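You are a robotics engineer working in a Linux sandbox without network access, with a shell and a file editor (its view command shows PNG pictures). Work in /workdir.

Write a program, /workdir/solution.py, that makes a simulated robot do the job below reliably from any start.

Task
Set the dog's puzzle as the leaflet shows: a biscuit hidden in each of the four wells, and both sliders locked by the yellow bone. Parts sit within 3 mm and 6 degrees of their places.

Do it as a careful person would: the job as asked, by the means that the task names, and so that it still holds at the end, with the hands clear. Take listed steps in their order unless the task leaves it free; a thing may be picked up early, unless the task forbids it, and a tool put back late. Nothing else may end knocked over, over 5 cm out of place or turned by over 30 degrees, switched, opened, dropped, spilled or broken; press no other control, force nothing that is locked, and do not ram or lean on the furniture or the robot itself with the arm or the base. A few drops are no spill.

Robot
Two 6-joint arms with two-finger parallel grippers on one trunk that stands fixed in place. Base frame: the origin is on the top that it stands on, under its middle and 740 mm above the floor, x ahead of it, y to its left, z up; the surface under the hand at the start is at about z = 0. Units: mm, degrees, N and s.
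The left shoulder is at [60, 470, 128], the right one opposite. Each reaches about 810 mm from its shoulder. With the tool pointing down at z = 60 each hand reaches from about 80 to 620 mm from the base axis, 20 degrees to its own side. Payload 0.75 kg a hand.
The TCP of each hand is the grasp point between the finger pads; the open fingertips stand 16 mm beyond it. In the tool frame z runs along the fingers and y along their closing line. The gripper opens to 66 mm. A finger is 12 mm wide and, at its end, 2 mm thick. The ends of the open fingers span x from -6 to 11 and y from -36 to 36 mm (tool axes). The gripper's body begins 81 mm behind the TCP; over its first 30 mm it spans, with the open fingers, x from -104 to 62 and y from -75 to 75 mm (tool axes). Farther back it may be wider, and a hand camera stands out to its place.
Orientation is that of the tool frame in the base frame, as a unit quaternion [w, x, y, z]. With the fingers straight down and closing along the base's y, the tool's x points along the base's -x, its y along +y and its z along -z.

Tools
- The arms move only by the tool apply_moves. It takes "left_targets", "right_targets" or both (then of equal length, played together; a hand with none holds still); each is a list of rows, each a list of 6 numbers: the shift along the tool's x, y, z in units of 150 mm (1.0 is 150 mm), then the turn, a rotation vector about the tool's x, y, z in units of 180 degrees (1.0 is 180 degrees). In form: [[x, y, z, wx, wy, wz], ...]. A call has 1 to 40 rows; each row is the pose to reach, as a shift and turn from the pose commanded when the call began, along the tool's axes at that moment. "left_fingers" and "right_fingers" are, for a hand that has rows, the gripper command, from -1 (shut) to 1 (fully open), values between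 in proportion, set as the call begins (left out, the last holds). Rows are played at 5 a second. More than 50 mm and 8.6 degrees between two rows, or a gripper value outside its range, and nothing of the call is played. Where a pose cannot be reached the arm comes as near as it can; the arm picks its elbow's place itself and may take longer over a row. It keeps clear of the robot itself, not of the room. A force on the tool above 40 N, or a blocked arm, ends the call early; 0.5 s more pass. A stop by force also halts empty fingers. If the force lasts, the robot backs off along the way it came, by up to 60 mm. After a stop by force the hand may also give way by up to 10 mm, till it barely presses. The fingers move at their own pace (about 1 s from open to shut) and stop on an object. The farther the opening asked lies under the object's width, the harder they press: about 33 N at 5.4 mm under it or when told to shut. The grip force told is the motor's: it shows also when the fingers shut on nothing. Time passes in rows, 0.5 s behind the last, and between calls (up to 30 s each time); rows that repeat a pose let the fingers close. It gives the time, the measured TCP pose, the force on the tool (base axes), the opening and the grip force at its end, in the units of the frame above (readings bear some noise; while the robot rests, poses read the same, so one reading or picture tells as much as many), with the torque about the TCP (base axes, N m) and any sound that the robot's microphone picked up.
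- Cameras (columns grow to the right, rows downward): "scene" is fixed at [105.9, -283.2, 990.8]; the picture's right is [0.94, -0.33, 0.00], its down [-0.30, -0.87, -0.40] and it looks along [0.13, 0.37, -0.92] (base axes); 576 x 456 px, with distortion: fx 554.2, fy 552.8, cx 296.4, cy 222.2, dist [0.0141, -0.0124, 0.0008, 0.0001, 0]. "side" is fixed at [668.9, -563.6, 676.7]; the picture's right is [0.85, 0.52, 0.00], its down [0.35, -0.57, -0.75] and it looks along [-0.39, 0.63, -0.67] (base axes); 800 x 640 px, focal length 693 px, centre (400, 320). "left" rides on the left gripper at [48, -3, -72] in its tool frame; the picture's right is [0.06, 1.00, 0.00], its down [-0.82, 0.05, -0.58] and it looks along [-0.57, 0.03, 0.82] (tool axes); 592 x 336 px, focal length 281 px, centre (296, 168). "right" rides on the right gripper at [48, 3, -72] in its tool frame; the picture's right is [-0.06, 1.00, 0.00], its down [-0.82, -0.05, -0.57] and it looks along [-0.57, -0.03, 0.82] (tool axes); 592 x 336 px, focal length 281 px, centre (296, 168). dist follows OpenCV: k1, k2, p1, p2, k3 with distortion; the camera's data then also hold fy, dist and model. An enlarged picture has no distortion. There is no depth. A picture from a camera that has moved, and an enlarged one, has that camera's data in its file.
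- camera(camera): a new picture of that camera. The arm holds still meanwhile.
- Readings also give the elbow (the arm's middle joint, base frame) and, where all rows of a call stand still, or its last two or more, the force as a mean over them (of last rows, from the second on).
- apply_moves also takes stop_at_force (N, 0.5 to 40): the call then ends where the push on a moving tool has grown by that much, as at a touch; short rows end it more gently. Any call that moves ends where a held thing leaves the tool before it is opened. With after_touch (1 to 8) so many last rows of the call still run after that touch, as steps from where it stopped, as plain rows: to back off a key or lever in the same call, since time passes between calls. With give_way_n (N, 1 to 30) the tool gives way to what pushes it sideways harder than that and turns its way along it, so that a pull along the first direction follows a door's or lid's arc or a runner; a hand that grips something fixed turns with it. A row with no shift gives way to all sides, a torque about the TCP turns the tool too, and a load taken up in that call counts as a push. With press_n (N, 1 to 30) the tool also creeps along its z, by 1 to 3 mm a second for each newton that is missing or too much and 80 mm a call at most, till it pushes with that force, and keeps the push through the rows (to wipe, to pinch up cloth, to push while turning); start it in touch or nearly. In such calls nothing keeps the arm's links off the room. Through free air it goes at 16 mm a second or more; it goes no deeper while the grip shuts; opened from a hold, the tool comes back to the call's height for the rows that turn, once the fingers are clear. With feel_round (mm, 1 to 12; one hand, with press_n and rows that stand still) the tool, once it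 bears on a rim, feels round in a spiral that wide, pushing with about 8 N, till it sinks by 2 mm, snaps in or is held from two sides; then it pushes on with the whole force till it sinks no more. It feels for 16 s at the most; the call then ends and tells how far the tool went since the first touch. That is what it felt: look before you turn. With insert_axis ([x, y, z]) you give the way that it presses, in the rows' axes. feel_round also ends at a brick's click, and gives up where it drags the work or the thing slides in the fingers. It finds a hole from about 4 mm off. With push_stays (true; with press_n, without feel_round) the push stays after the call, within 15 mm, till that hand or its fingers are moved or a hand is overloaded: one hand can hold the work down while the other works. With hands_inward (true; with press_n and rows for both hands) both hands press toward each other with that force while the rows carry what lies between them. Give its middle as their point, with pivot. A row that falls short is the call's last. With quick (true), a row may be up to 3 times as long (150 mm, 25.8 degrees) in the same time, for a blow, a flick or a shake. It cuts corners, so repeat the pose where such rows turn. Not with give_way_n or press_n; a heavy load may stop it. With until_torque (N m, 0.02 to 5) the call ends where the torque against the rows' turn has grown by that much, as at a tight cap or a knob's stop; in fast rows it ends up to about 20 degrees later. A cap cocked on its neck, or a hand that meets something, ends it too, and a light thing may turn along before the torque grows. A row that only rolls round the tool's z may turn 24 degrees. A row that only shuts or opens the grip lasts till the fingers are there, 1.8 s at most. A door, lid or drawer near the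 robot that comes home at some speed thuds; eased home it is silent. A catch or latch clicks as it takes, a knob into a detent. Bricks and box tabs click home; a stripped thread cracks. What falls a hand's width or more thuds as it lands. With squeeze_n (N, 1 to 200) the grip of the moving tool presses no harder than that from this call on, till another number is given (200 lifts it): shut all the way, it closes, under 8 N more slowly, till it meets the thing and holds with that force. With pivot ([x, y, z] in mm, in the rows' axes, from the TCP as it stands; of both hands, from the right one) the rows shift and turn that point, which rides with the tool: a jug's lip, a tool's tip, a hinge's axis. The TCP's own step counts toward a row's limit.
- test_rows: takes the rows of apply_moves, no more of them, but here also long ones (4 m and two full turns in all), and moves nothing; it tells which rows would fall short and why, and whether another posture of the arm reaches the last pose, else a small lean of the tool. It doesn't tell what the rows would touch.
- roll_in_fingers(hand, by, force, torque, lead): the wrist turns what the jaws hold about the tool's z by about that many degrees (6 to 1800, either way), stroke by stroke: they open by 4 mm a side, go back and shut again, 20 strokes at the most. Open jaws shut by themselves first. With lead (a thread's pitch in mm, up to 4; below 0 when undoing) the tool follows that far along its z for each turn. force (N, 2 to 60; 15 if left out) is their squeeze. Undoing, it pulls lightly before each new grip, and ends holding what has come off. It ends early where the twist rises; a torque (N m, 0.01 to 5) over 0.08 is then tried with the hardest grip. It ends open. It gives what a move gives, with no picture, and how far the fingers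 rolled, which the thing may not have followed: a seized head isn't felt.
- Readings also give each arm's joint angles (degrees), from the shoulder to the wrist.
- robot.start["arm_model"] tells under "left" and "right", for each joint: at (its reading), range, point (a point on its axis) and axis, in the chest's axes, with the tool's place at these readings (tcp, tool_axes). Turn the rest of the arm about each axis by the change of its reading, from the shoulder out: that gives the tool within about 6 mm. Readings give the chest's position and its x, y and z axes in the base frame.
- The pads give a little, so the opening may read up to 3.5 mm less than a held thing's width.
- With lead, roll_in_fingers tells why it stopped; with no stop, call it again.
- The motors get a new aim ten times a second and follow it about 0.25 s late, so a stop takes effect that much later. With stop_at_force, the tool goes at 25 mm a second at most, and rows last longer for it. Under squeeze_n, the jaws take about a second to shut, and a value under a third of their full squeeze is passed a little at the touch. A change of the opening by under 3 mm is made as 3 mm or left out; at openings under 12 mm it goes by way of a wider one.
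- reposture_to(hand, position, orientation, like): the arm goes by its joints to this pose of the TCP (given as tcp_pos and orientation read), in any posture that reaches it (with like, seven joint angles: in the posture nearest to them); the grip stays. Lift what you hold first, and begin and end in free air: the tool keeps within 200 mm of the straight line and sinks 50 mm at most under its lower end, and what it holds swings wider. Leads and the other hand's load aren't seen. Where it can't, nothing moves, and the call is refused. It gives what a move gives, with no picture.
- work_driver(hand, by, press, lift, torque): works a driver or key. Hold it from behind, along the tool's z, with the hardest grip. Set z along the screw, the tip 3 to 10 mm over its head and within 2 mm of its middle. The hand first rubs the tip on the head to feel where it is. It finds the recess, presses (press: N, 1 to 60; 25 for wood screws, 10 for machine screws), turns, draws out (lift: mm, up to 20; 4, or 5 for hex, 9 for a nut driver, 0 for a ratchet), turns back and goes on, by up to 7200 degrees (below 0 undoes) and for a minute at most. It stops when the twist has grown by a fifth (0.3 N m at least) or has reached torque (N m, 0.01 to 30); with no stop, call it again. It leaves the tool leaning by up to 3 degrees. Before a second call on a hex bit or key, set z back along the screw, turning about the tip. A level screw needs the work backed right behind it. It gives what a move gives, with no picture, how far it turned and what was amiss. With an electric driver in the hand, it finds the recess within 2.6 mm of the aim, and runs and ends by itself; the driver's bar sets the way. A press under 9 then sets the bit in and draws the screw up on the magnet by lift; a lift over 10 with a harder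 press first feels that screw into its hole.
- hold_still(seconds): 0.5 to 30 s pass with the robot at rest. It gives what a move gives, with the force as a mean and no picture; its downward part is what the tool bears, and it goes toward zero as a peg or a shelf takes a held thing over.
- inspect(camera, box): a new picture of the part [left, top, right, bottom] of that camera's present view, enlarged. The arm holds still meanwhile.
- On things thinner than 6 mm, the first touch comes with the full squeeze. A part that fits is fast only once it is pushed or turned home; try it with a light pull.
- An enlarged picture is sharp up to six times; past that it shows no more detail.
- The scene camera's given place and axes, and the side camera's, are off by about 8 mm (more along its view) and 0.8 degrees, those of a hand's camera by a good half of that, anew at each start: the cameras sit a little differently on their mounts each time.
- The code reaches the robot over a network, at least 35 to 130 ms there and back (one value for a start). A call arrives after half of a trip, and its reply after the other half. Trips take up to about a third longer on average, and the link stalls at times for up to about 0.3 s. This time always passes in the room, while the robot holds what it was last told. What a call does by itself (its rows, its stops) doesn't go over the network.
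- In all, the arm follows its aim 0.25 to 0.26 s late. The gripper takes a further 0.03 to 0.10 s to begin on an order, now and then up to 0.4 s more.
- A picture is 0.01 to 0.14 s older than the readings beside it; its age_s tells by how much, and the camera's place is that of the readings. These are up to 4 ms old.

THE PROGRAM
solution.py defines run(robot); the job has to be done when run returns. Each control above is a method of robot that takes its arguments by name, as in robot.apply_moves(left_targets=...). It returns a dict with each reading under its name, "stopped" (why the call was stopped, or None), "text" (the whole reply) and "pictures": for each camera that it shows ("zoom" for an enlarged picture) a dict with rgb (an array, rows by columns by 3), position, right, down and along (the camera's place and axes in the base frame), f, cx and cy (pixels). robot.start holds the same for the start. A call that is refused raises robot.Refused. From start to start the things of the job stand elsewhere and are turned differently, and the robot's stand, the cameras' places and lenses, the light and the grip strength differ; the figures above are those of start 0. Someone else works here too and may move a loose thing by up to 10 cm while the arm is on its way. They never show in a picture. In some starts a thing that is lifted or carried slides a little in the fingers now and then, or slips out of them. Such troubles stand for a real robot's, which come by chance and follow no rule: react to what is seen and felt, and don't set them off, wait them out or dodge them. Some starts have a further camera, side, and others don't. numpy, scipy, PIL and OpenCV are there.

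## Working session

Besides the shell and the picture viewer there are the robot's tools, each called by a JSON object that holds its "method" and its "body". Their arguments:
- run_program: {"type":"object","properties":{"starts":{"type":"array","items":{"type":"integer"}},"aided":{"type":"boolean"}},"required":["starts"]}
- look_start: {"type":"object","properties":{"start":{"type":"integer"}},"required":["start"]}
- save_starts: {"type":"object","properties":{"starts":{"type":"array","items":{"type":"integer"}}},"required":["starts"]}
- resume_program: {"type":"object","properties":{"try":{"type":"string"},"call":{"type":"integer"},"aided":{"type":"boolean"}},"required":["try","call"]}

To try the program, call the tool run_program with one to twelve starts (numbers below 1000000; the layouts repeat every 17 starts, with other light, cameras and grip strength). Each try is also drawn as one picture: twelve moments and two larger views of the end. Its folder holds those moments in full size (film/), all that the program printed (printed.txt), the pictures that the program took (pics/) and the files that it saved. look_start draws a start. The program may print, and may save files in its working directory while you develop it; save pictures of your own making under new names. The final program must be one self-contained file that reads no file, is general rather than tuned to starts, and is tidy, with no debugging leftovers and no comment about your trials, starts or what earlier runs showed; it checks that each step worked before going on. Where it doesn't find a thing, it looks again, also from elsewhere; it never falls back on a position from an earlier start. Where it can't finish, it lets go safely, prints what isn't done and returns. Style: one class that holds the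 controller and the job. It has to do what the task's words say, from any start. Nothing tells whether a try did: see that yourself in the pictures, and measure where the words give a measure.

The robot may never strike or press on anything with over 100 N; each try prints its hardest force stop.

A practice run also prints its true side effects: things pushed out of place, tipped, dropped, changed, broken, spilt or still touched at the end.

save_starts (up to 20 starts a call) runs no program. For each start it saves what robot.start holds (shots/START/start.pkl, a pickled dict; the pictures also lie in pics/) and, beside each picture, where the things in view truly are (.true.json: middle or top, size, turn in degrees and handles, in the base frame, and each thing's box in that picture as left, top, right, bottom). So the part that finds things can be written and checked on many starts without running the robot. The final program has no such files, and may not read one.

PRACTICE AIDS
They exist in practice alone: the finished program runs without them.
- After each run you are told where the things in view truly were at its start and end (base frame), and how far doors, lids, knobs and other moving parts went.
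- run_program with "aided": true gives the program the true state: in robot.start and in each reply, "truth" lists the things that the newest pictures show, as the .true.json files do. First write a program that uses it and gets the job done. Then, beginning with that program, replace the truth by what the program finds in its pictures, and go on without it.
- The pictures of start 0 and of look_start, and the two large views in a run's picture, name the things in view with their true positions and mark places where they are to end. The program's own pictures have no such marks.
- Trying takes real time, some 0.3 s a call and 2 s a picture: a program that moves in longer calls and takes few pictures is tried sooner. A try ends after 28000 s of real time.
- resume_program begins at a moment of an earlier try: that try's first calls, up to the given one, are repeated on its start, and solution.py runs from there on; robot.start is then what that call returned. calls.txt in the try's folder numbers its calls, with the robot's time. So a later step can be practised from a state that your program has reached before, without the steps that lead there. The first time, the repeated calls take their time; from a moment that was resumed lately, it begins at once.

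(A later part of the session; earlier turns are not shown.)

```bash
cd /workdir && cat src/d_arm.py src/e_control.py
```

```text
# ---------------------------------------------------------------- the arms

JOINTS = [0, 1, 3, 4, 5, 6]
AXES = np.array([-Z, Y, Y, -X, Y, -X])
FLANGE = pose(turn=Y * np.pi / 2)
FULL_OPENING = 66.0
STIFFNESS = np.array([43, 265, 227, 10.4, 37, 10.4]) * 1000
# How far a joint's aim leads the joint while it turns backward and forward, and the least turn worth asking for.
USUAL_LEAD = np.array([[-0.12, -2.1, -0.45, -0.15, -1.15, -0.2], [0.12, 0.4, 0.9, 0.15, -0.55, 0.2]]) * DEG
LEAST_TURN = np.array([0.05, 0.25, 0.12, 0.15, 0.12, 0.3]) * DEG
# Spread of the errors in an arm's readings: one offset for each joint, then a shift and a turn of the tool.
ERROR_SPREAD = np.r_[np.array([1.5, 0.35, 0.4, 3, 1.5, 2.5]) * DEG, 1.2, 0.3, 0.5, np.full(3, 0.25 * DEG)]


def arm_of(start, side):
    model = start['arm_model'][side]
    points = np.array(model['point'])[JOINTS] + start['chest position']
    at, shoulder = np.array(model['at'])[JOINTS] * DEG, points[1]
    upper, fore, outward = points[2] - shoulder, points[4] - points[2], np.cross(model['axis'][1], Z)
    rise, slope = np.arctan2(upper[2], upper @ outward), np.arctan2(fore[2], fore @ outward)
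    return Record(side=side, shoulder=shoulder, upper=np.linalg.norm(upper), fore=np.linalg.norm(fore),
                  hand=np.linalg.norm(np.array(model['tcp']) + start['chest position'] - points[4]),
                  zero=np.array([0, -rise - at[1], rise - slope - at[2], 0, 0, 0]),
                  limits=np.array([model['range'][i] for i in JOINTS]).T * DEG, errors=np.zeros(12),
                  lead=USUAL_LEAD.copy(), held=None, parked=False, halted=False)


def links(arm, joints):
    frames = [pose(arm.shoulder)]
    for length, axis, angle in zip((0, 0, arm.upper, arm.fore, 0, 0), AXES, joints + arm.zero):
        frames.append(frames[-1] @ pose(X * length, axis * angle))
    return frames[1:] + [frames[-1] @ pose(X * arm.hand) @ FLANGE]


def tool_of(arm, joints):
    return links(arm, joints)[-1]


def stretch(arm, tool):
    return np.linalg.norm(tool[:3, 3] - arm.hand * tool[:3, 2] - arm.shoulder) / (arm.upper + arm.fore)


def joints_of(arm, tool):
    """Joint angles for a tool pose, elbow up; the arm comes out straight where the pose is too far."""
    x, y, z = tool[:3, 3] - arm.hand * tool[:3, 2] - arm.shoulder
    span, bearing, pitch = np.sqrt(x * x + y * y + z * z), np.arctan2(y, x), np.arctan2(z, np.hypot(x, y))
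    rise, slope = (pitch + s * np.arccos(np.clip((a * a + span * span - b * b) / (2 * a * span), -1, 1))
                   for s, a, b in ((1, arm.upper, arm.fore), (-1, arm.fore, arm.upper)))
    wrist = rotation(Y * slope) @ rotation(-Z * bearing) @ tool[:3, :3] @ FLANGE[:3, :3].T
    return np.array([-bearing, -rise, rise - slope, -np.arctan2(wrist[1, 0], -wrist[2, 0]),
                     np.arccos(np.clip(wrist[0, 0], -1, 1)), -np.arctan2(wrist[0, 1], wrist[0, 2])]) - arm.zero


def true_tool(arm, read_joints, errors):
    return tool_of(arm, read_joints + errors[:6]) @ pose(errors[6:9], errors[9:])


def joints_for(arm, tool):
    """What the joints must read for the tool truly to be there."""
    return joints_of(arm, tool @ inverse(pose(arm.errors[6:9], arm.errors[9:]))) - arm.errors[:6]


def jacobian_of(arm, joints, point):
    frames = np.array(links(arm, joints + arm.errors[:6])[:6])
    axes = np.einsum('nij,nj->ni', frames[:, :3, :3], AXES)
    return np.vstack([np.cross(axes, point - frames[:, :3, 3]).T, axes.T])


def within_reach(arm, tool, joints):
    room = np.minimum(joints - arm.limits[0], arm.limits[1] - joints).min()
    return stretch(arm, tool) < 0.975 and room > 7 * DEG and joints[4] > 15 * DEG


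def drawn_in(arm, tool):
    """The pose itself, or the nearest one toward the shoulder that the arm reaches."""
    while stretch(arm, tool) > 0.975:
        tool = pose(3 * unit(arm.shoulder + arm.hand * tool[:3, 2] - tool[:3, 3])) @ tool
    return tool


def pointing_down(point, yaw, lean=0.0):
    """A tool pose whose fingers lean toward yaw, with the camera on the other side."""
    return pose(point, Z * yaw) @ pose(turn=Y * (np.pi - lean))


def course(arm, start, end, pace):
    """Joint angles along a straight line of the tool, pace mm a row at most, easing in and out."""
    first, last = tool_of(arm, start)[:3, 3], tool_of(arm, end)[:3, 3]
    length = max(np.linalg.norm(last - first), 260 * abs(end - start).max())
    count = max(2, int(np.ceil(1.3 * length / pace)))
    path = []
    for share in np.arange(1, count) / count:
        share -= 0.3 * np.sin(2 * np.pi * share) / (2 * np.pi)
        joints = start + (end - start) * share
        tool, point = tool_of(arm, joints), first + (last - first) * share
        swing = wrapped(np.angle(complex(*(point - arm.shoulder)[:2]) / complex(*(tool[:3, 3] - arm.shoulder)[:2])))
        tool = pose(turn=Z * swing) @ tool
        tool[:3, 3] = point
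        path.append(joints + wrapped(joints_of(arm, tool) - joints))
    return path + [end]


def short_steps(arm, start, end):
    """Joint angles that lead to end in steps no longer than a row may be."""
    gap, middle = difference(tool_of(arm, start), tool_of(arm, end)), (start + end) / 2
    if np.linalg.norm(gap[:3]) < 48 and np.linalg.norm(gap[3:]) < 8.3 * DEG:
        return [end]
    return short_steps(arm, start, middle) + short_steps(arm, middle, end)


def calibrated(arms, sightings, board):
    """Both arms' reading errors and the board's pose that best explain the sightings (arm, joints, fit in the tool)."""
    def solve(moved_at):
        spread = np.r_[ERROR_SPREAD, ERROR_SPREAD, 40, 40, 5 * DEG, 60, 60, 20 * DEG]

        def board_of(values, index):
            x, y, yaw = values[24:27] + values[27:] * (index >= moved_at)
            return board @ pose((x, y, 0), Z * yaw)

        def misses(values):
            rows = [values / spread]
            for index, (arm, joints, fit) in enumerate(sightings):
                errors = values[:12] if arm is arms[0] else values[12:24]
                miss = difference(true_tool(arm, joints, errors) @ fit.pose, board_of(values, index))
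                noise = 2 * fit.doubt + np.diag(np.square(spread_of(0.4, 0.4, 0.1, 0.12)))
                rows.append(np.linalg.solve(np.linalg.cholesky(noise), miss))
            return np.concatenate(rows)

        values = np.zeros(len(spread))
        for _ in range(4):
            now = misses(values)
            slopes = np.array([(misses(values + step) - now) * 1000 for step in np.diag(spread) / 1000]).T
            values -= spread * np.linalg.lstsq(slopes, now, rcond=None)[0]
        return np.square(misses(values)).sum(), values, board_of(values, len(sightings) - 1)

    best = solve(len(sightings))
    if best[0] > 15 * len(sightings):
        best = min([best] + [solve(index) for index in range(1, len(sightings))], key=lambda result: result[0])
    return best[1][:24].reshape(2, 12), best[2]


# ---------------------------------------------------------------- room to move

NEARBY = np.vstack([0 * Z, turned(((1.5, 0), (3, 0), (4.5, 0)), count=8)])


def hand_points(opening):
    """Points on the gripper in the tool frame, each with the room that it needs."""
    fingers = [(x, s * (opening / 2 + y), FINGERTIP - h, 2 + 0.08 * h) for s in (1, -1) for h in (0, 6, 12, 25, 45, 66)
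               for x in (7.7 + 0.192 * h, -2.3 - 0.36 * h) for y in (0.1 * h, 1.6 + 0.463 * h)]
    body = np.vstack([grid((-35, 15, 62), (-75, -38, 0, 38, 75), (-81, -140), (10,)),
                      grid((-112, -72), (-24, 0, 24), (-84, -135), (10,)), [(0, 0, -200, 55)]])
    return np.vstack([fingers, body])


OPEN_HAND = hand_points(FULL_OPENING)


def post_distance(points, posts):
    """Distance of each point from the nearest of some upright cylinders (x, y, radius, height)."""
    posts = np.array(posts)
    beside = np.linalg.norm(points[:, None, :2] - posts[:, :2], axis=2) - posts[:, 2]
    return np.maximum(beside, points[:, None, 2] - posts[:, 3]).min(1)


def board_distance(points, board):
    x, y, z = transform(inverse(board), points).T
    distance = np.maximum(np.maximum(abs(x) - 105, abs(y) - 92), z - RAIL_TOP)
    near = distance < 6
    if near.any():
        dx, dy, _ = NEARBY.T
        over = z[near, None] - board_height(x[near, None] + dx, y[near, None] + dy)
        distance[near] = np.minimum(np.maximum(np.hypot(dx, dy), over).min(1), 6)
    return distance


def leaflet_distance(points, leaflet):
    x, y, z = transform(inverse(leaflet), points).T
    before_face = (z * LEAFLET_TOP[1] - y * LEAFLET_TOP[2]) / np.linalg.norm(LEAFLET_TOP)
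    return np.max([abs(x) - LEAFLET_HALF, before_face, y - LEAFLET_DEPTH, z - LEAFLET_TOP[2]], axis=0) - 8


# ---------------------------------------------------------------- the controller and the job

YAWS = np.arange(24) * 15 * DEG
LEANS = np.array([0, 10, -10, 20, -20, 30]) * DEG
SLANT, ASIDE = 7 * DEG, 4.5
CRUISE, CLEARANCE = 72.0, 20.0
PATIENCE = 10
SWEEP = grid((380, 220, 60), (-300, -130, 130, 300), (0,))


class PuzzleSetter:
    """A step that meets with a setback raises RuntimeError; the hand then lets go and the step begins anew."""

    def __init__(self, robot):
        self.robot = robot
        self.arms = [arm_of(robot.start, side) for side in ('left', 'right')]
        self.cameras = {name: Record(table=table_colour(picture), frame=camera_pose(picture))
                        for name, picture in robot.start['pictures'].items() if name in ('scene', 'side')}
        self.body = [(0, 0, 50, 60), (0, 0, 36, 400)]
        self.body += [(*arm.shoulder[:2], *size) for arm in self.arms for size in ((105, 25), (78, 190))]
        self.board = self.leaflet = None
        self.loose, self.places = [], leaflet_places()
        self.setbacks, self.shaken, self.chance = 0, False, np.random.default_rng(0)
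        for arm in self.arms:
            arm.table = table_colour(robot.start['pictures'][arm.side])
            self.take_readings(arm, robot.start)
            arm.aim = arm.joints + USUAL_LEAD.mean(0)

    @property
    def placed(self):
        return [place.part for place in self.places if place.part]

    def things(self, but=None):
        """Kind and pose of each part that lies open on the table or the board."""
        return [(part.kind, part.pose) for part in self.loose if part is not but] + \
            [(part.kind, self.board @ part.pose) for part in self.placed if part is not but and part.kind is not BISCUIT]

    def missing(self, kind):
        """How many parts of a kind are not accounted for."""
        known = self.loose + self.placed + [arm.held for arm in self.arms if arm.held]
        return kind.count - sum(part.kind is kind for part in known)

    def undone(self):
        return [place for place in self.places if not done(place)]

    # ------------------------------------------------------------ moving

    def take_readings(self, arm, reply):
        arm.opening = reply[arm.side + '_width']
        self.locate(arm, pose_of_quaternion(reply[arm.side + '_tcp_pos'], reply[arm.side + '_orientation']))

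    def locate(self, arm, read):
        arm.joints = joints_of(arm, read)
        arm.tool = true_tool(arm, arm.joints, arm.errors)

    def send(self, arm, aims, **options):
        """Plays joint aims as rows."""
        steps = [step for before, aim in zip([arm.aim] + aims, aims) for step in short_steps(arm, before, aim)]
        for first in range(0, len(steps), 40):
            batch, start = steps[first:first + 40], tool_of(arm, arm.aim)
            rows = [(difference(start, tool_of(arm, aim)) / np.repeat((150, np.pi), 3)).tolist() for aim in batch]
            try:
                reply = self.robot.apply_moves(**{arm.side + '_targets': rows}, **options)
            except self.robot.Refused as refusal:
                raise RuntimeError(f'a move was refused: {refusal}') from refusal
            self.take_readings(arm, reply)
            arm.aim, arm.parked = batch[-1], False
            if reply['stopped'] or 'out of reach' in reply['text']:
                arm.aim, arm.halted = arm.joints.copy(), True
                raise RuntimeError(f'the {arm.side} hand was stopped: {reply["stopped"] or "out of reach"}')

    def restate_aim(self, arm):
        """Commands the arm's pose outright, since a stop leaves in doubt from where the rows count."""
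        arm.aim = arm.joints + arm.lead.mean(0)
        tool = tool_of(arm, arm.aim)
        with suppress(self.robot.Refused):
            self.take_readings(arm, self.robot.reposture_to(
                hand=arm.side, position=tool[:3, 3].tolist(), orientation=quaternion_of(tool).tolist(),
                like=np.insert(arm.aim / DEG, 2, 0).tolist()))
        arm.halted = False

    def set_fingers(self, arm, opening, squeeze=200):
        command = float(np.clip(2 * opening / FULL_OPENING - 1, -1, 1))
        self.send(arm, [arm.aim], squeeze_n=squeeze, **{arm.side + '_fingers': command})
        for _ in range(4):
            before = arm.opening
            if abs(before - opening) < 1.5:
                break
            self.send(arm, [arm.aim])
            if abs(arm.opening - before) < 0.3:
                break

    def follow(self, arm, path, force=None):
        """Takes the joints along a path, aiming ahead of each by what its friction needs; force is for work in touch."""
        path, joints = np.array(path), np.arange(6)
        moving = abs(path - arm.joints).max(0) > LEAST_TURN
        forward, before, aims, push = path[-1] > arm.joints, arm.joints, [], 0
        if force is not None:
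            push = force @ jacobian_of(arm, path[-1], tool_of(arm, path[-1])[:3, 3])[:3] / STIFFNESS
            moving |= abs(push) > LEAST_TURN
        for point in path:
            forward = np.where(abs(point - before) > 0.1 * LEAST_TURN, point > before, forward)
            aims.append(np.where(moving, point + arm.lead[forward.astype(int), joints] + push, arm.aim))
            before = point
        self.send(arm, aims + aims[-1:])
        if force is None:
            change = np.clip(arm.aim - arm.joints - arm.lead[forward.astype(int), joints], -DEG, DEG) * moving
            arm.lead += change * np.where(np.array([~forward, forward]), 0.8, 0.3)
            arm.lead[1] = np.maximum(arm.lead[1], arm.lead[0] + 0.5 * (USUAL_LEAD[1] - USUAL_LEAD[0]))

    def glide(self, arm, tool, pace=25.0, force=None):
        goal = joints_for(arm, tool)
        if stretch(arm, tool) > 0.992 or abs(goal[5] - arm.joints[5]) > np.pi or (abs(goal) > 174 * DEG).any():
            raise RuntimeError(f'the {arm.side} hand cannot reach that far')
        self.follow(arm, course(arm, arm.joints, goal, pace), force)

    def settle(self, arm, tool, flat, height, point=FINGERTIP * Z):
        """Brings a point of the tool to within flat and height of its place, sparing the sticky shoulder if it can."""
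        goal = transform(tool, point)
        for _ in range(8):
            here = transform(arm.tool, point)
            miss = np.r_[goal - here, rotation_vector(tool[:3, :3] @ arm.tool[:3, :3].T)]
< truncated lines 307-314 >
...p.zeros(6)], rcond=None)[0]
            self.follow(arm, [arm.joints + turn / 2, arm.joints + turn])
        return False

    def room(self, tool, opening, ignore=None, load=None):
        """By how much a gripper and its load clear everything but the ignored part, beyond what they need."""
        local = hand_points(opening)
        if load:
            rim = transform(load.grip, turned(((load.kind.radius, 0),), count=8))
            local = np.vstack([local, np.c_[rim, np.full(len(rim), 2)]])
        points = transform(tool, local[:, :3])
        posts = [(*at[:2, 3], radius, at[2, 3] + height) for kind, at in self.things(ignore) for radius, height in kind.posts]
        distance = np.minimum(post_distance(points, self.body + posts), points[:, 2] + 12 * (local[:, 3] < 4))
        if self.board is not None:
            distance = np.minimum(distance, board_distance(points, self.board))
        if self.leaflet:
            distance = np.minimum(distance, leaflet_distance(points, self.leaflet.pose))
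        return (distance - local[:, 3]).min()

    def lowest(self, arm, tool):
        """The height of the fingertips, or of the foot of their load."""
        points = transform(arm.held.grip, np.vstack(arm.held.kind.solids)) if arm.held else FINGERTIP * Z[None]
        return transform(tool, points)[:, 2].min()

    def rise(self, arm, height):
        """Goes straight up till nothing of the hand or its load is lower than height."""
        lift = height - self.lowest(arm, arm.tool)
        if lift > 8:
            self.glide(arm, drawn_in(arm, raised(arm.tool, lift)), 18)

    def travel(self, arm, tool, pace=36.0):
        """Goes over everything to a pose in free air, by way of the middle of the arm's range if need be."""
        for other in self.arms:
            if other is not arm and not other.parked and arm.parked is not None:
                self.park(other)
        self.rise(arm, CRUISE)
        start, end = arm.joints, joints_for(arm, tool)
        routes = [[]]
        for lift in (25, 50, 80):
            over = [joints_for(arm, drawn_in(arm, raised(frame, lift))) for frame in (arm.tool, tool)]
            routes += [over[1:], over[:1], over]
        for radius, height, share in grid((400, 300), (150, 210), (0.5, 0.2, 0.8)):
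            bearing = -(start[0] + share * (end[0] - start[0]))
            point = np.r_[arm.shoulder[:2] + radius * np.array([np.cos(bearing), np.sin(bearing)]), height]
            middle = joints_for(arm, pointing_down(point, bearing))
            routes.append([np.r_[middle[:5], joints[5]] for joints in (start, end)])
        ends = np.array([arm.tool[:3, 3], tool[:3, 3]])
        at_ends = np.array([self.room(frame, arm.opening, load=arm.held) for frame in (arm.tool, tool)])
        best = None
        for route in routes:
            stops = [start] + route + [end]
            path = [joints for a, b in zip(stops, stops[1:]) for joints in course(arm, a, b, pace)]
            frames = [true_tool(arm, joints, arm.errors) for joints in path]
            rooms = np.array([self.room(frame, arm.opening, load=arm.held) for frame in frames])
            needs = [min(CLEARANCE, *(at_ends + 0.3 * np.linalg.norm(ends - frame[:3, 3], axis=1))) for frame in frames]
            margin = (rooms - needs).min() + 3
            if best is None or margin > best[0] + 2 or margin > 0:
                best = (margin, rooms.min(), path)
            if margin > 0:
                break
        if best[1] < min(0, *at_ends) - 4:
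            raise RuntimeError(f'the {arm.side} hand finds no free way')
        self.follow(arm, best[2])

    def park(self, arm, bearing=8 * DEG):
        bearing *= np.sign(arm.shoulder[1])
        point = arm.shoulder + (200 * np.cos(bearing), 200 * np.sin(bearing), 135)
        arm.parked = None
        self.travel(arm, pointing_down(point, bearing))
        arm.parked = True

    # ------------------------------------------------------------ looking

    def look(self, arm):
        picture = self.robot.camera(camera=arm.side)['pictures'][arm.side]
        self.locate(arm, camera_pose(picture) @ inverse(arm.given_mount))
        view = view_of(picture, arm.table, arm.tool @ arm.mount)
        view.hidden = silhouette(view, arm.tool, [finger_solid(arm.opening, side) for side in (1, -1)])
        return view

    def without(self, view, things):
        """The view with some things, each a pose and its solids, counted as hidden."""
        hidden = view.hidden.copy()
        for frame, solids in things:
            if min(transform(inverse(view.frame) @ frame, solid)[:, 2].max() for solid in solids) > 0:
                hidden |= grown(silhouette(view, frame, solids), 1)
        return Record(**{**vars(view), 'hidden': hidden})

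    def on_board(self):
        return [(self.board @ part.pose, part.kind.solids) for part in self.placed if part.kind is not BISCUIT]

    def singled_out(self, view, kind, frame, but=None):
        """The view without the things that stand before a part at frame or may be mistaken for it."""
        own, hidden = grown(silhouette(view, frame, kind.solids), 1), view.hidden.copy()
        for other, at in self.things(but):
            before = np.linalg.norm(at[:3, 3] - view.frame[:3, 3]) < np.linalg.norm(frame[:3, 3] - view.frame[:3, 3])
            if (before or other is kind) and np.linalg.norm(at[:2, 3] - frame[:2, 3]) < 120:
                shown = grown(silhouette(view, at, other.solids), 3) & colour_mask(view, other)
                hidden |= shown & (own == 0) if other is kind else shown
        view = Record(**{**vars(view), 'hidden': hidden})
        return self.without(view, [(self.board, [BOARD_SOLID])]) if kind is BISCUIT and frame[2, 3] < 4 else view

    def measure_mount(self, arm):
        """Finds how the hand's camera sits, from the outline of the fingers against the table."""
        fits = []
        for bearing in (8, -15, 30):
            self.park(arm, bearing * DEG)
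            self.set_fingers(arm, FULL_OPENING)
            self.send(arm, [arm.aim] * 3)
            picture = self.robot.camera(camera=arm.side)['pictures'][arm.side]
            arm.given_mount = inverse(tool_of(arm, arm.joints)) @ camera_pose(picture)
            fits.append(fit_mount(view_of(picture, arm.table, arm.given_mount), arm.opening))
            if fits[-1].share > 0.85:
                break
        arm.mount = inverse(max(fits, key=lambda fit: fit.share).pose) @ arm.given_mount

    def track_board(self, arm, view, search=True):
        """Updates the board's pose from a hand's view; tells whether the view shows it well enough."""
        load = [(arm.tool @ arm.held.grip, arm.held.kind.solids)] if arm.held else []
        for spread, reaches, least in ((spread_of(2, 0.7, 0.25, 1), (6, 4, 3, 2, 2), 0.8),
                                       (spread_of(8, 1, 0.3, 4), (20, 14, 9, 6, 4, 2, 2), 0.68)):
            fit = fit_board(self.without(view, load + self.on_board()), levelled(self.board), spread, reaches)
            if fit.share > least and fit.count > 50:
                break
        else:
            fit = search and find_board(self.without(view, load), self.board[:3, 3], 120, spread_of(30, 1, 0.3, 8))
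            if not fit or fit.share < 0.68 or fit.count < 120:
                return False
        self.board = fit.pose
        return True

    def notice(self, view, sureness):
        """Updates the list of loose parts from a view; gives those that it shows."""
        fixed = [(self.board, [BOARD_SOLID])] + self.on_board()
        view = self.without(view, fixed + ([(self.leaflet.pose, [LEAFLET_SOLID])] if self.leaflet else []))
        bare = ((view.saturation < 0.14) & (robot_pixels(view) == 0)).astype(np.uint8)
        shown = []
        for kind in KINDS:
            known = [part for part in self.loose if part.kind is kind]
            for fit in find_parts(view, kind, sureness):
                part = next((part for part in known if np.linalg.norm((part.pose - fit.pose)[:2, 3]) < 22), None)
                if part is None:
                    part = Part(kind, fit.pose)
                    self.loose.append(part)
                part.pose = fit.pose
                shown.append(part)
            for part in known:
                if part not in shown and sample(bare, project(view, part.pose, turned(((7, 8),), count=6))).all():
                    self.forget(part)
            mine = sorted((part for part in self.loose if part.kind is kind), key=shown.__contains__)
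            for part in mine[:max(0, -self.missing(kind))]:
                self.forget(part)
        return shown

    def forget(self, part):
        self.loose = [other for other in self.loose if other is not part]

    def fixed_view(self, name):
        camera = self.cameras[name]
        return view_of(self.robot.camera(camera=name)['pictures'][name], camera.table, camera.frame)

    def survey(self, register=False):
        """Looks over the table with the arms parked; register sets the fixed cameras by the board as the hands saw it."""
        for arm in self.arms:
            if not arm.parked:
                self.park(arm)
        for name in sorted(self.cameras, reverse=True):
            camera, view = self.cameras[name], self.fixed_view(name)
            fit = find_board(view, np.array([280.0, 0.0]), 400, spread_of(30, 15, 1, 5))
            if fit and fit.count > 250:
                gap = difference(fit.pose, self.board) if register else np.full(6, np.inf)
                if np.hypot(gap[0], gap[1]) > 50 or abs(gap[5]) > 4 * DEG:
                    self.board = levelled(fit.pose)
                view.frame = camera.frame = levelled(self.board) @ inverse(fit.pose) @ view.frame
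            leaflet = find_leaflet(view)
            if leaflet.score > (0.9 * self.leaflet.score if self.leaflet else 0.65):
                self.leaflet = leaflet
            if self.board is not None:
                self.notice(view, 4)

    def viewpoint(self, arm, point, roll, distance, lean):
        """A free tool pose that brings a point into the clear part of the hand camera's view, or as near as may be."""
        bearing = np.arctan2(*(point - arm.shoulder)[1::-1])
        tool = pointing_down(point, bearing + roll, lean)
        tool = tool @ pose(-np.array([15, 0, distance]))
        for _ in range(40):
            if within_reach(arm, tool, joints_for(arm, tool)) and stretch(arm, tool) < 0.93 and \
                    self.room(tool, FULL_OPENING) > 25:
                return tool
            tool[:3, 3] += 10 * unit(arm.shoulder + (250, 0, 80) - tool[:3, 3])
        return None

    def views_of(self, point, rolls=(0,)):
        """Yields a hand and its view of a point, from each of these sides that a hand gets to."""
        for roll in rolls:
            tools = [(arm, self.viewpoint(arm, point, roll * DEG, 125, 0)) for arm in self.arms]
            tools = [(arm, tool) for arm, tool in tools if tool is not None]
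            if tools:
                arm, tool = min(tools, key=lambda entry: np.linalg.norm(entry[1][:2, 3] - point[:2]) + 40 * entry[0].parked)
                self.travel(arm, tool)
                self.set_fingers(arm, FULL_OPENING)
                yield arm, self.look(arm)

    def unexplained(self, view, kind):
        """The view without the leaflet and the known parts of a kind."""
        things = [(at, other.solids) for other, at in self.things() if other is kind]
        return self.without(view, things + ([(self.leaflet.pose, [LEAFLET_SOLID])] if self.leaflet else []))

    def search(self, kind):
        """Looks with the hands for the missing parts of a kind: on the board, where their colour shows, all round."""
        points = [transform(self.board, (x, y, BOARD_TOP)) for x, y in grid((-50, 50), (CHANNEL_Y, 45))]
        points += [place for name in self.cameras
                   for _, place in blobs(self.unexplained(self.fixed_view(name), kind), kind, FLOOR / 2)]
        points += list(SWEEP)
        for index, point in enumerate(points):
            if any(np.linalg.norm(point[:2] - other[:2]) < 40 for other in points[:index]):
                continue
            for arm, view in self.views_of(point, (0, 50)):
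                on_board = self.track_board(arm, view, search=False)
                self.notice(view, 1.0)
                for place in self.undone():
                    if on_board and place.kind is kind is BISCUIT and not place.part and self.missing(kind):
                        at = self.sighted(view, place, place.rest)
                        place.part = None if at is None else Part(kind, at)
                fit = self.missing(kind) and find_stray(self.unexplained(view, kind), kind, self.board)
                if fit:
                    self.loose.append(Part(kind, fit.pose))
                if not self.missing(kind):
                    return
        raise LookupError(f'a {kind.name} is not to be found')

    def search_board(self):
        for point in SWEEP:
            for _, view in self.views_of(point):
                fit = find_board(view, point, 160, spread_of(30, 15, 4, 8))
                if fit and fit.share > 0.8 and fit.count > 150:
                    self.board = levelled(fit.pose)
                    return
        raise LookupError('the board is not to be found')

    def calibrate(self):
        """Finds the errors in both arms' readings by looking at the board from several sides."""
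        sightings, start = [], self.board
        for arm in self.arms:
            for roll, distance, lean in ((-70, 125, 5), (0, 170, 18), (70, 125, 5), (0, 110, -5), (-30, 150, 25)):
                if sum(other is arm for other, _, _ in sightings) >= 3:
                    break
                tool = self.viewpoint(arm, transform(self.board, BOARD_TOP * Z), roll * DEG, distance, lean * DEG)
                if tool is None:
                    continue
                self.travel(arm, tool)
                fit = find_board(self.look(arm), self.board[:3, 3], 130, spread_of(30, 15, 4, 8))
                if fit and fit.share > 0.8 and fit.count > 150:
                    fit.pose = inverse(arm.tool) @ fit.pose
                    sightings.append((arm, arm.joints, fit))
                    errors, self.board = calibrated(self.arms, sightings, start)
                    for each, own in zip(self.arms, errors):
                        each.errors = own
                        self.locate(each, tool_of(each, each.joints))
        if not all(any(other is arm for other, _, _ in sightings) for arm in self.arms):
            self.board = None
            raise RuntimeError('a hand did not get to see the board')

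    def prepare(self):
        for arm in self.arms:
            self.measure_mount(arm)
        self.survey()
        if self.board is None:
            self.search_board()
        self.calibrate()
        self.survey(register=True)
```

```bash
cd /workdir && sed -n 1,260p src/f_job.py
```

```text
    # ------------------------------------------------------------ planning

    def strain(self, arm, tool, opening, ignore=None):
        """How awkward a pose is to work in and to come down to; infinite where it can't be done."""
        above, joints = raised(tool, 40), joints_for(arm, tool)
        if not (within_reach(arm, tool, joints) and within_reach(arm, above, joints_for(arm, above))):
            return np.inf
        room = self.room(tool, opening, ignore)
        if room < 0:
            return np.inf
        from_body = (post_distance(transform(tool, OPEN_HAND[:, :3]), self.body) - OPEN_HAND[:, 3]).min()
        excess = [(stretch(arm, tool) - 0.8) / 0.06, (abs(joints[5]) - 120 * DEG) / (20 * DEG),
                  abs(joints[3]) / (40 * DEG), (8 - room) / 4, (32 - from_body) / 5]
        return np.square(np.maximum(excess, 0)).sum()

    def strains(self, arm, kind, frames, gap, ignore=None):
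        """The strain of handling a part at all these poses, for each yaw and lean; setbacks shuffle the choice."""
        table = np.full((len(YAWS), len(LEANS)), np.inf)
        for i, j in np.ndindex(table.shape):
            if thickness(kind, YAWS[i]):
                opening, grip = np.clip(thickness(kind, YAWS[i]) + gap, 0, FULL_OPENING), grip_pose(kind, YAWS[i], LEANS[j])
                table[i, j] = max(self.strain(arm, frame @ grip, opening, ignore) for frame in frames)
        return table + (LEANS / (22 * DEG)) ** 2 + self.setbacks * self.chance.random(table.shape)

    def plan(self, kind, places):
        """The easiest way to get a loose part to one of the places: straight, or first to a spot between the arms."""
        parts = [part for part in self.loose if part.kind is kind]
        parts = [part for part in parts if not standing(part)] or parts
        picks = [(arm, part, self.strains(arm, kind, [part.pose], 22, part)) for arm in self.arms for part in parts]
        puts = [(arm, place, self.strains(arm, kind, [self.board @ place.entry], 8)) for arm in self.arms for place in places]
        options = [paired(arm, part, pick, place, put) for arm, part, pick in picks
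                   for other, place, put in puts if other is arm]
        best = min(options, key=lambda option: option.cost)
        if best.cost > 13:
            arm, part, pick = min(picks, key=lambda entry: entry[2].min())
            other, _, put = min(puts, key=lambda entry: entry[2].min())
            for spot in self.spots([arm, other], kind, part):
                relay = paired(arm, part, pick, None, self.strains(arm, kind, [spot], 16, part))
                relay.spot = spot
                relay.cost += put.min() + self.strains(other, kind, [spot], 22, part).min() + 8
                best = min(best, relay, key=lambda option: option.cost)
        if best.cost == np.inf:
            for part in parts:
                self.forget(part)
            raise RuntimeError(f'neither hand can bring a {kind.name} to its place')
        return best

    def plan_touch(self, kind, frames, ignore, cost=0):
        """The hand, and its pose in a part's frame, for working with shut fingers where it would hold the part."""
        tables = [self.strains(arm, kind, [self.board @ frame for frame in frames], -FULL_OPENING, ignore)
                  + 3 * arm.parked + cost for arm in self.arms]
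        k, i, j = np.unravel_index(np.argmin(tables), np.shape(tables))
        if tables[k][i, j] == np.inf:
            raise RuntimeError(f'neither hand gets at the {kind.name}')
        return self.arms[k], grip_pose(kind, YAWS[i], LEANS[j])

    def spots(self, arms, kind, ignore=None):
        """Free spots on the table that these arms reach with most ease."""
        points = grid(np.arange(130, 480, 20), np.arange(-300, 301, 20), (0,))
        posts = [(0, 0, 90, 100)] + [(*part.pose[:2, 3], part.kind.radius, 100) for part in self.loose if part is not ignore]
        room = np.minimum(post_distance(points, posts), board_distance(points, self.board))
        if self.leaflet:
            room = np.minimum(room, leaflet_distance(points, self.leaflet.pose) - 40)
        room -= kind.radius
        far = np.max([np.linalg.norm(points[:, :2] - arm.shoulder[:2], axis=1) for arm in arms], axis=0)
        cost = np.where(room > 12, abs(far - 380) - 1.5 * np.minimum(room, 35), np.inf)
        return [pose(points[i]) for i in np.argsort(cost)[:9:3] if cost[i] < np.inf]

    def best_turn(self, arm, frame, period, grip):
        """Of the turns about z by whole periods, the one at which the load is easiest to hold at frame."""
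        turns = [pose(turn=Z * yaw) for yaw in np.arange(0, 359 * DEG, period or YAWS[1])]
        costs = [self.strain(arm, frame @ turn @ inverse(grip), arm.held.span + 8) for turn in turns]
        if min(costs) == np.inf:
            raise RuntimeError(f'the {arm.side} hand cannot put the {arm.held.kind.name} there as it holds it')
        return turns[np.argmin(costs)]

    def lookout(self, arm, tool, point, ahead=18.0):
        """The tool, turned the same, drawn back till a point stands in the clear middle of its camera's view."""
        for depth in range(90, 200, 10):
            frame = drawn_in(arm, pose(point - transform(tool, (-ahead, 0, depth))) @ tool)
            if self.lowest(arm, frame) > CRUISE and self.room(frame, FULL_OPENING, load=arm.held) > CLEARANCE:
                break
        return frame

    def lookout_past_load(self, arm, goal):
        """A lookout near the goal from which the load leaves enough of the board in sight."""
        def edges_in_sight(tool):
            view = Record(**{**vars(arm.held.view), 'frame': tool @ arm.mount})
            return min((sample(view.hidden, project(view, self.board, BOARD_EDGES[:, :3]), 1) == 0).sum(), 260)

        tool, point = self.holding(arm, goal), transform(self.board, goal[:3, 3])
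        tools = [self.lookout(arm, tool, point, ahead) for ahead in (10, 35, 60, 85)]
        return max(tools, key=lambda tool: edges_in_sight(tool) * within_reach(arm, tool, joints_for(arm, tool)))

    # ------------------------------------------------------------ taking hold

    def refit(self, view, part, reach):
        """Fits a loose part once more, from close by."""
        kind, start, spread = part.kind, part.pose, spread_of(6, 6, 6, 6)
        if standing(part):
            start, spread = levelled(part.pose), spread_of(10, 0.8, 0.3, 10 if kind.period else 0.1)
        fit = fit_part(self.singled_out(view, kind, part.pose, part), kind, start, spread, reach, self.board)
        if not convincing(fit, 0.6):
            self.forget(part)
            raise RuntimeError(f'the {kind.name} is no longer where it was')
        part.pose = fit.pose

    def pick(self, plan):
        arm, part, kind = plan.arm, plan.part, plan.part.kind
        grip, planned, span = grip_pose(kind, plan.yaw, plan.lean), part.pose, thickness(kind, plan.yaw)
        self.set_fingers(arm, FULL_OPENING)
        self.travel(arm, self.lookout(arm, planned @ grip, transform(planned, Z * kind.height / 2)))
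        view = self.look(arm)
        if not standing(part):
            self.track_board(arm, view, search=False)
            self.refit(view, part, 7)
        elif part not in self.notice(view, 1.0):
            self.forget(part)
            raise RuntimeError(f'the {kind.name} is not where it was')
        turn = heading(inverse(planned) @ part.pose)
        part.pose = part.pose @ pose(turn=-Z * (kind.period * round(turn / kind.period) if kind.period else turn))
        if np.linalg.norm(difference(planned, part.pose)[3:]) > 15 * DEG or \
                self.strain(arm, part.pose @ grip, min(span + 16, FULL_OPENING), part) == np.inf:
            raise RuntimeError(f'the {kind.name} needs another grip')
        self.travel(arm, raised(part.pose @ grip, kind.height + 12 - kind.tips), 16)
        self.refit(self.look(arm), part, 5)
        self.set_fingers(arm, min(span + 22, FULL_OPENING))
        self.settle(arm, raised(part.pose @ grip, kind.height + 12 - kind.tips), 3, 6)
        self.glide(arm, part.pose @ grip, 7)
        self.refit(self.look(arm), part, 3)
        self.settle(arm, part.pose @ grip, 1.2, 1.3)
        self.set_fingers(arm, 0, kind.squeeze)
        if not span - 6 < arm.opening < span + 3:
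            raise RuntimeError(f'the fingers missed the {kind.name}')
        view = self.look(arm)
        self.refit(view, part, 3)
        self.forget(part)
        view.hidden = grown(robot_pixels(self.without(view, [(part.pose, kind.solids)])), 3)
        arm.held = Record(kind=kind, grip=inverse(arm.tool) @ part.pose, meant=inverse(grip), span=arm.opening, view=view)

    def check_grip(self, arm, view):
        """Sees how the part now sits in the fingers."""
        held, frame = arm.held, arm.tool @ arm.held.grip
        if arm.opening < held.span - 6:
            raise RuntimeError(f'the {held.kind.name} has slipped out')
        if held.kind is BISCUIT:
            fit = fit_biscuit(view, self.board, [frame], spread_of(0.15, 0.15, 0.2, 0.01), (2, 2))
            if fit.share < 0.7:
                starts = [arm.tool @ pose(shift) @ held.grip for shift in grid(range(-6, 7, 2), (0,), range(-2, 9, 2))]
                fit = fit_biscuit(view, self.board, starts, spread_of(0.7, 0.7, 3, 0.01), (4, 2, 2))
                if fit.share < 0.85:
                    return
        else:
            view, turn = self.singled_out(view, held.kind, frame), 1 if held.kind.period else 0.01
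            fit = fit_glossy_part(view, held.kind, frame, spread_of(0.5, 0.5, 0.7, 0.7 * turn), 1, self.board)
            for reach in (2.5, 7):
                if fit.share < 0.8:
                    wider = fit_glossy_part(view, held.kind, frame, spread_of(4, 4, 8, 8 * turn), reach, self.board)
                    fit = wider if wider.share > fit.share + 0.08 else fit
            if not convincing(fit, 0.7):
                raise RuntimeError(f'the {held.kind.name} has shifted in the fingers')
        held.grip = inverse(arm.tool) @ fit.pose

    def check_load(self, arm):
        """Looks at the load and the board; gives the load's pose in the board's frame."""
        view = self.look(arm)
        self.check_grip(arm, view)
        self.track_board(arm, view, search=False)
        return inverse(self.board) @ arm.tool @ arm.held.grip

    # ------------------------------------------------------------ putting down

    def holding(self, arm, frame):
        """The tool's pose that has its load at a pose in the board's frame."""
        return self.board @ frame @ inverse(arm.held.grip)

    def load_on_board(self, arm):
        return inverse(self.board) @ arm.tool @ arm.held.grip

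    def let_go(self, arm, gap):
        held, arm.held = arm.held, None
        self.set_fingers(arm, min(held.span + gap, FULL_OPENING), held.kind.squeeze)

    def set_down(self, arm, spot):
        """Lowers the load till it touches the table; one that has turned in the fingers rights itself there."""
        tool = spot @ self.best_turn(arm, spot, 0, arm.held.meant) @ inverse(arm.held.meant)
        self.travel(arm, raised(tool, CRUISE), 28)
        with suppress(RuntimeError):
            self.check_grip(arm, self.look(arm))
        tool = raised(tool, -self.lowest(arm, tool))
        self.glide(arm, raised(tool, 12), 12)
        self.glide(arm, tool, 4, -2 * Z)
        self.loose.append(Part(arm.held.kind, levelled(arm.tool @ arm.held.grip)))
        self.let_go(arm, 16)

    def carry(self, arm, entry):
        """Brings the load to where the hand sees the board past it; gives the load's goal in the board's frame."""
        for _ in range(3):
            goal = entry @ self.best_turn(arm, self.board @ entry, arm.held.kind.period, arm.held.grip)
            planned = self.holding(arm, goal)
            self.travel(arm, self.lookout_past_load(arm, goal), 28)
            view = self.look(arm)
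            self.check_grip(arm, view)
            if not self.track_board(arm, view):
                raise RuntimeError('the board is out of sight')
            change = difference(planned, self.holding(arm, goal))
            if np.linalg.norm(change[:3]) < 12 and np.linalg.norm(change[3:]) < 6 * DEG:
                return goal
        raise RuntimeError('the board or the load keeps shifting')

    def align(self, arm, frame, flat, height):
        """Brings the load to a pose in the air over the board, by sight."""
        self.travel(arm, self.holding(arm, raised(frame, 8)), 14)
        for attempt in range(4):
            self.settle(arm, self.holding(arm, frame), flat if attempt else 3, height, arm.held.grip[:3, 3])
            miss = difference(self.check_load(arm), frame)
            if np.hypot(miss[0], miss[1]) < 1.3 * flat and abs(miss[2]) < 1.3 * height and np.linalg.norm(miss[3:]) < 2 * DEG:
                return

    def lower_biscuit(self, arm, goal):
        """Lets a biscuit as far into its well as the fingers can follow."""
        self.align(arm, raised(goal, 4), 1.0, 3)
        while self.room(self.holding(arm, raised(goal, -1)), arm.held.span + 7) > -0.7 and goal[2, 3] > WELL_FLOOR + 2:
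            goal = raised(goal, -1)
        self.glide(arm, self.holding(arm, goal), 4)
        for _ in range(3):
            self.settle(arm, self.holding(arm, goal), 1.0, 1.5, arm.held.grip[:3, 3])
            if np.linalg.norm((self.check_load(arm) - goal)[:2, 3]) < 1.3:
                break
        self.trace(arm, goal, 'release', None)

    def insert(self, arm, goal):
        """Sets the load into its recess; a side that stays up on the rim goes in first the next time."""
        held, high = arm.held, 0 * Z
        for _ in range(4):
            at = self.slip_in(arm, goal, high)
            if at[2, 3] < FLOOR + 3.5 and tilt(at) < 4 * DEG:
                return
            high = -unit(at[:3, 2] * (1, 1, 0))
            self.rise(arm, RAIL_TOP + 15)
            if np.linalg.norm(difference(held.meant, held.grip)[3:]) > 18 * DEG or \
                    self.strain(arm, self.holding(arm, goal), held.span + 8) == np.inf:
                break
        raise RuntimeError(f'the {held.kind.name} does not go in')

    def slip_in(self, arm, goal, first):
        """Puts in a low corner of the load, slides it to the walls and lays the load flat; gives where it then is."""
        kind = arm.held.kind
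        ways = turned(((1, 0),), count=8) if kind is ROUND_COVER else grid((1, -1), (1, -1), (0,))
        rim = (RAIL_TOP if kind is SLIDER or kind is BONE else BOARD_TOP) - FLOOR

        def slanted(way, shift, height, share=1.0):
            frame = pose(turn=np.cross(Z, unit(way)) * SLANT * share) @ goal
            frame[:3, 3] = goal[:3, 3] + way * shift + Z * height
            return frame

        def ease(way):
            tool = self.holding(arm, slanted(way, -ASIDE, rim + 8))
            joints = joints_for(arm, tool)
```

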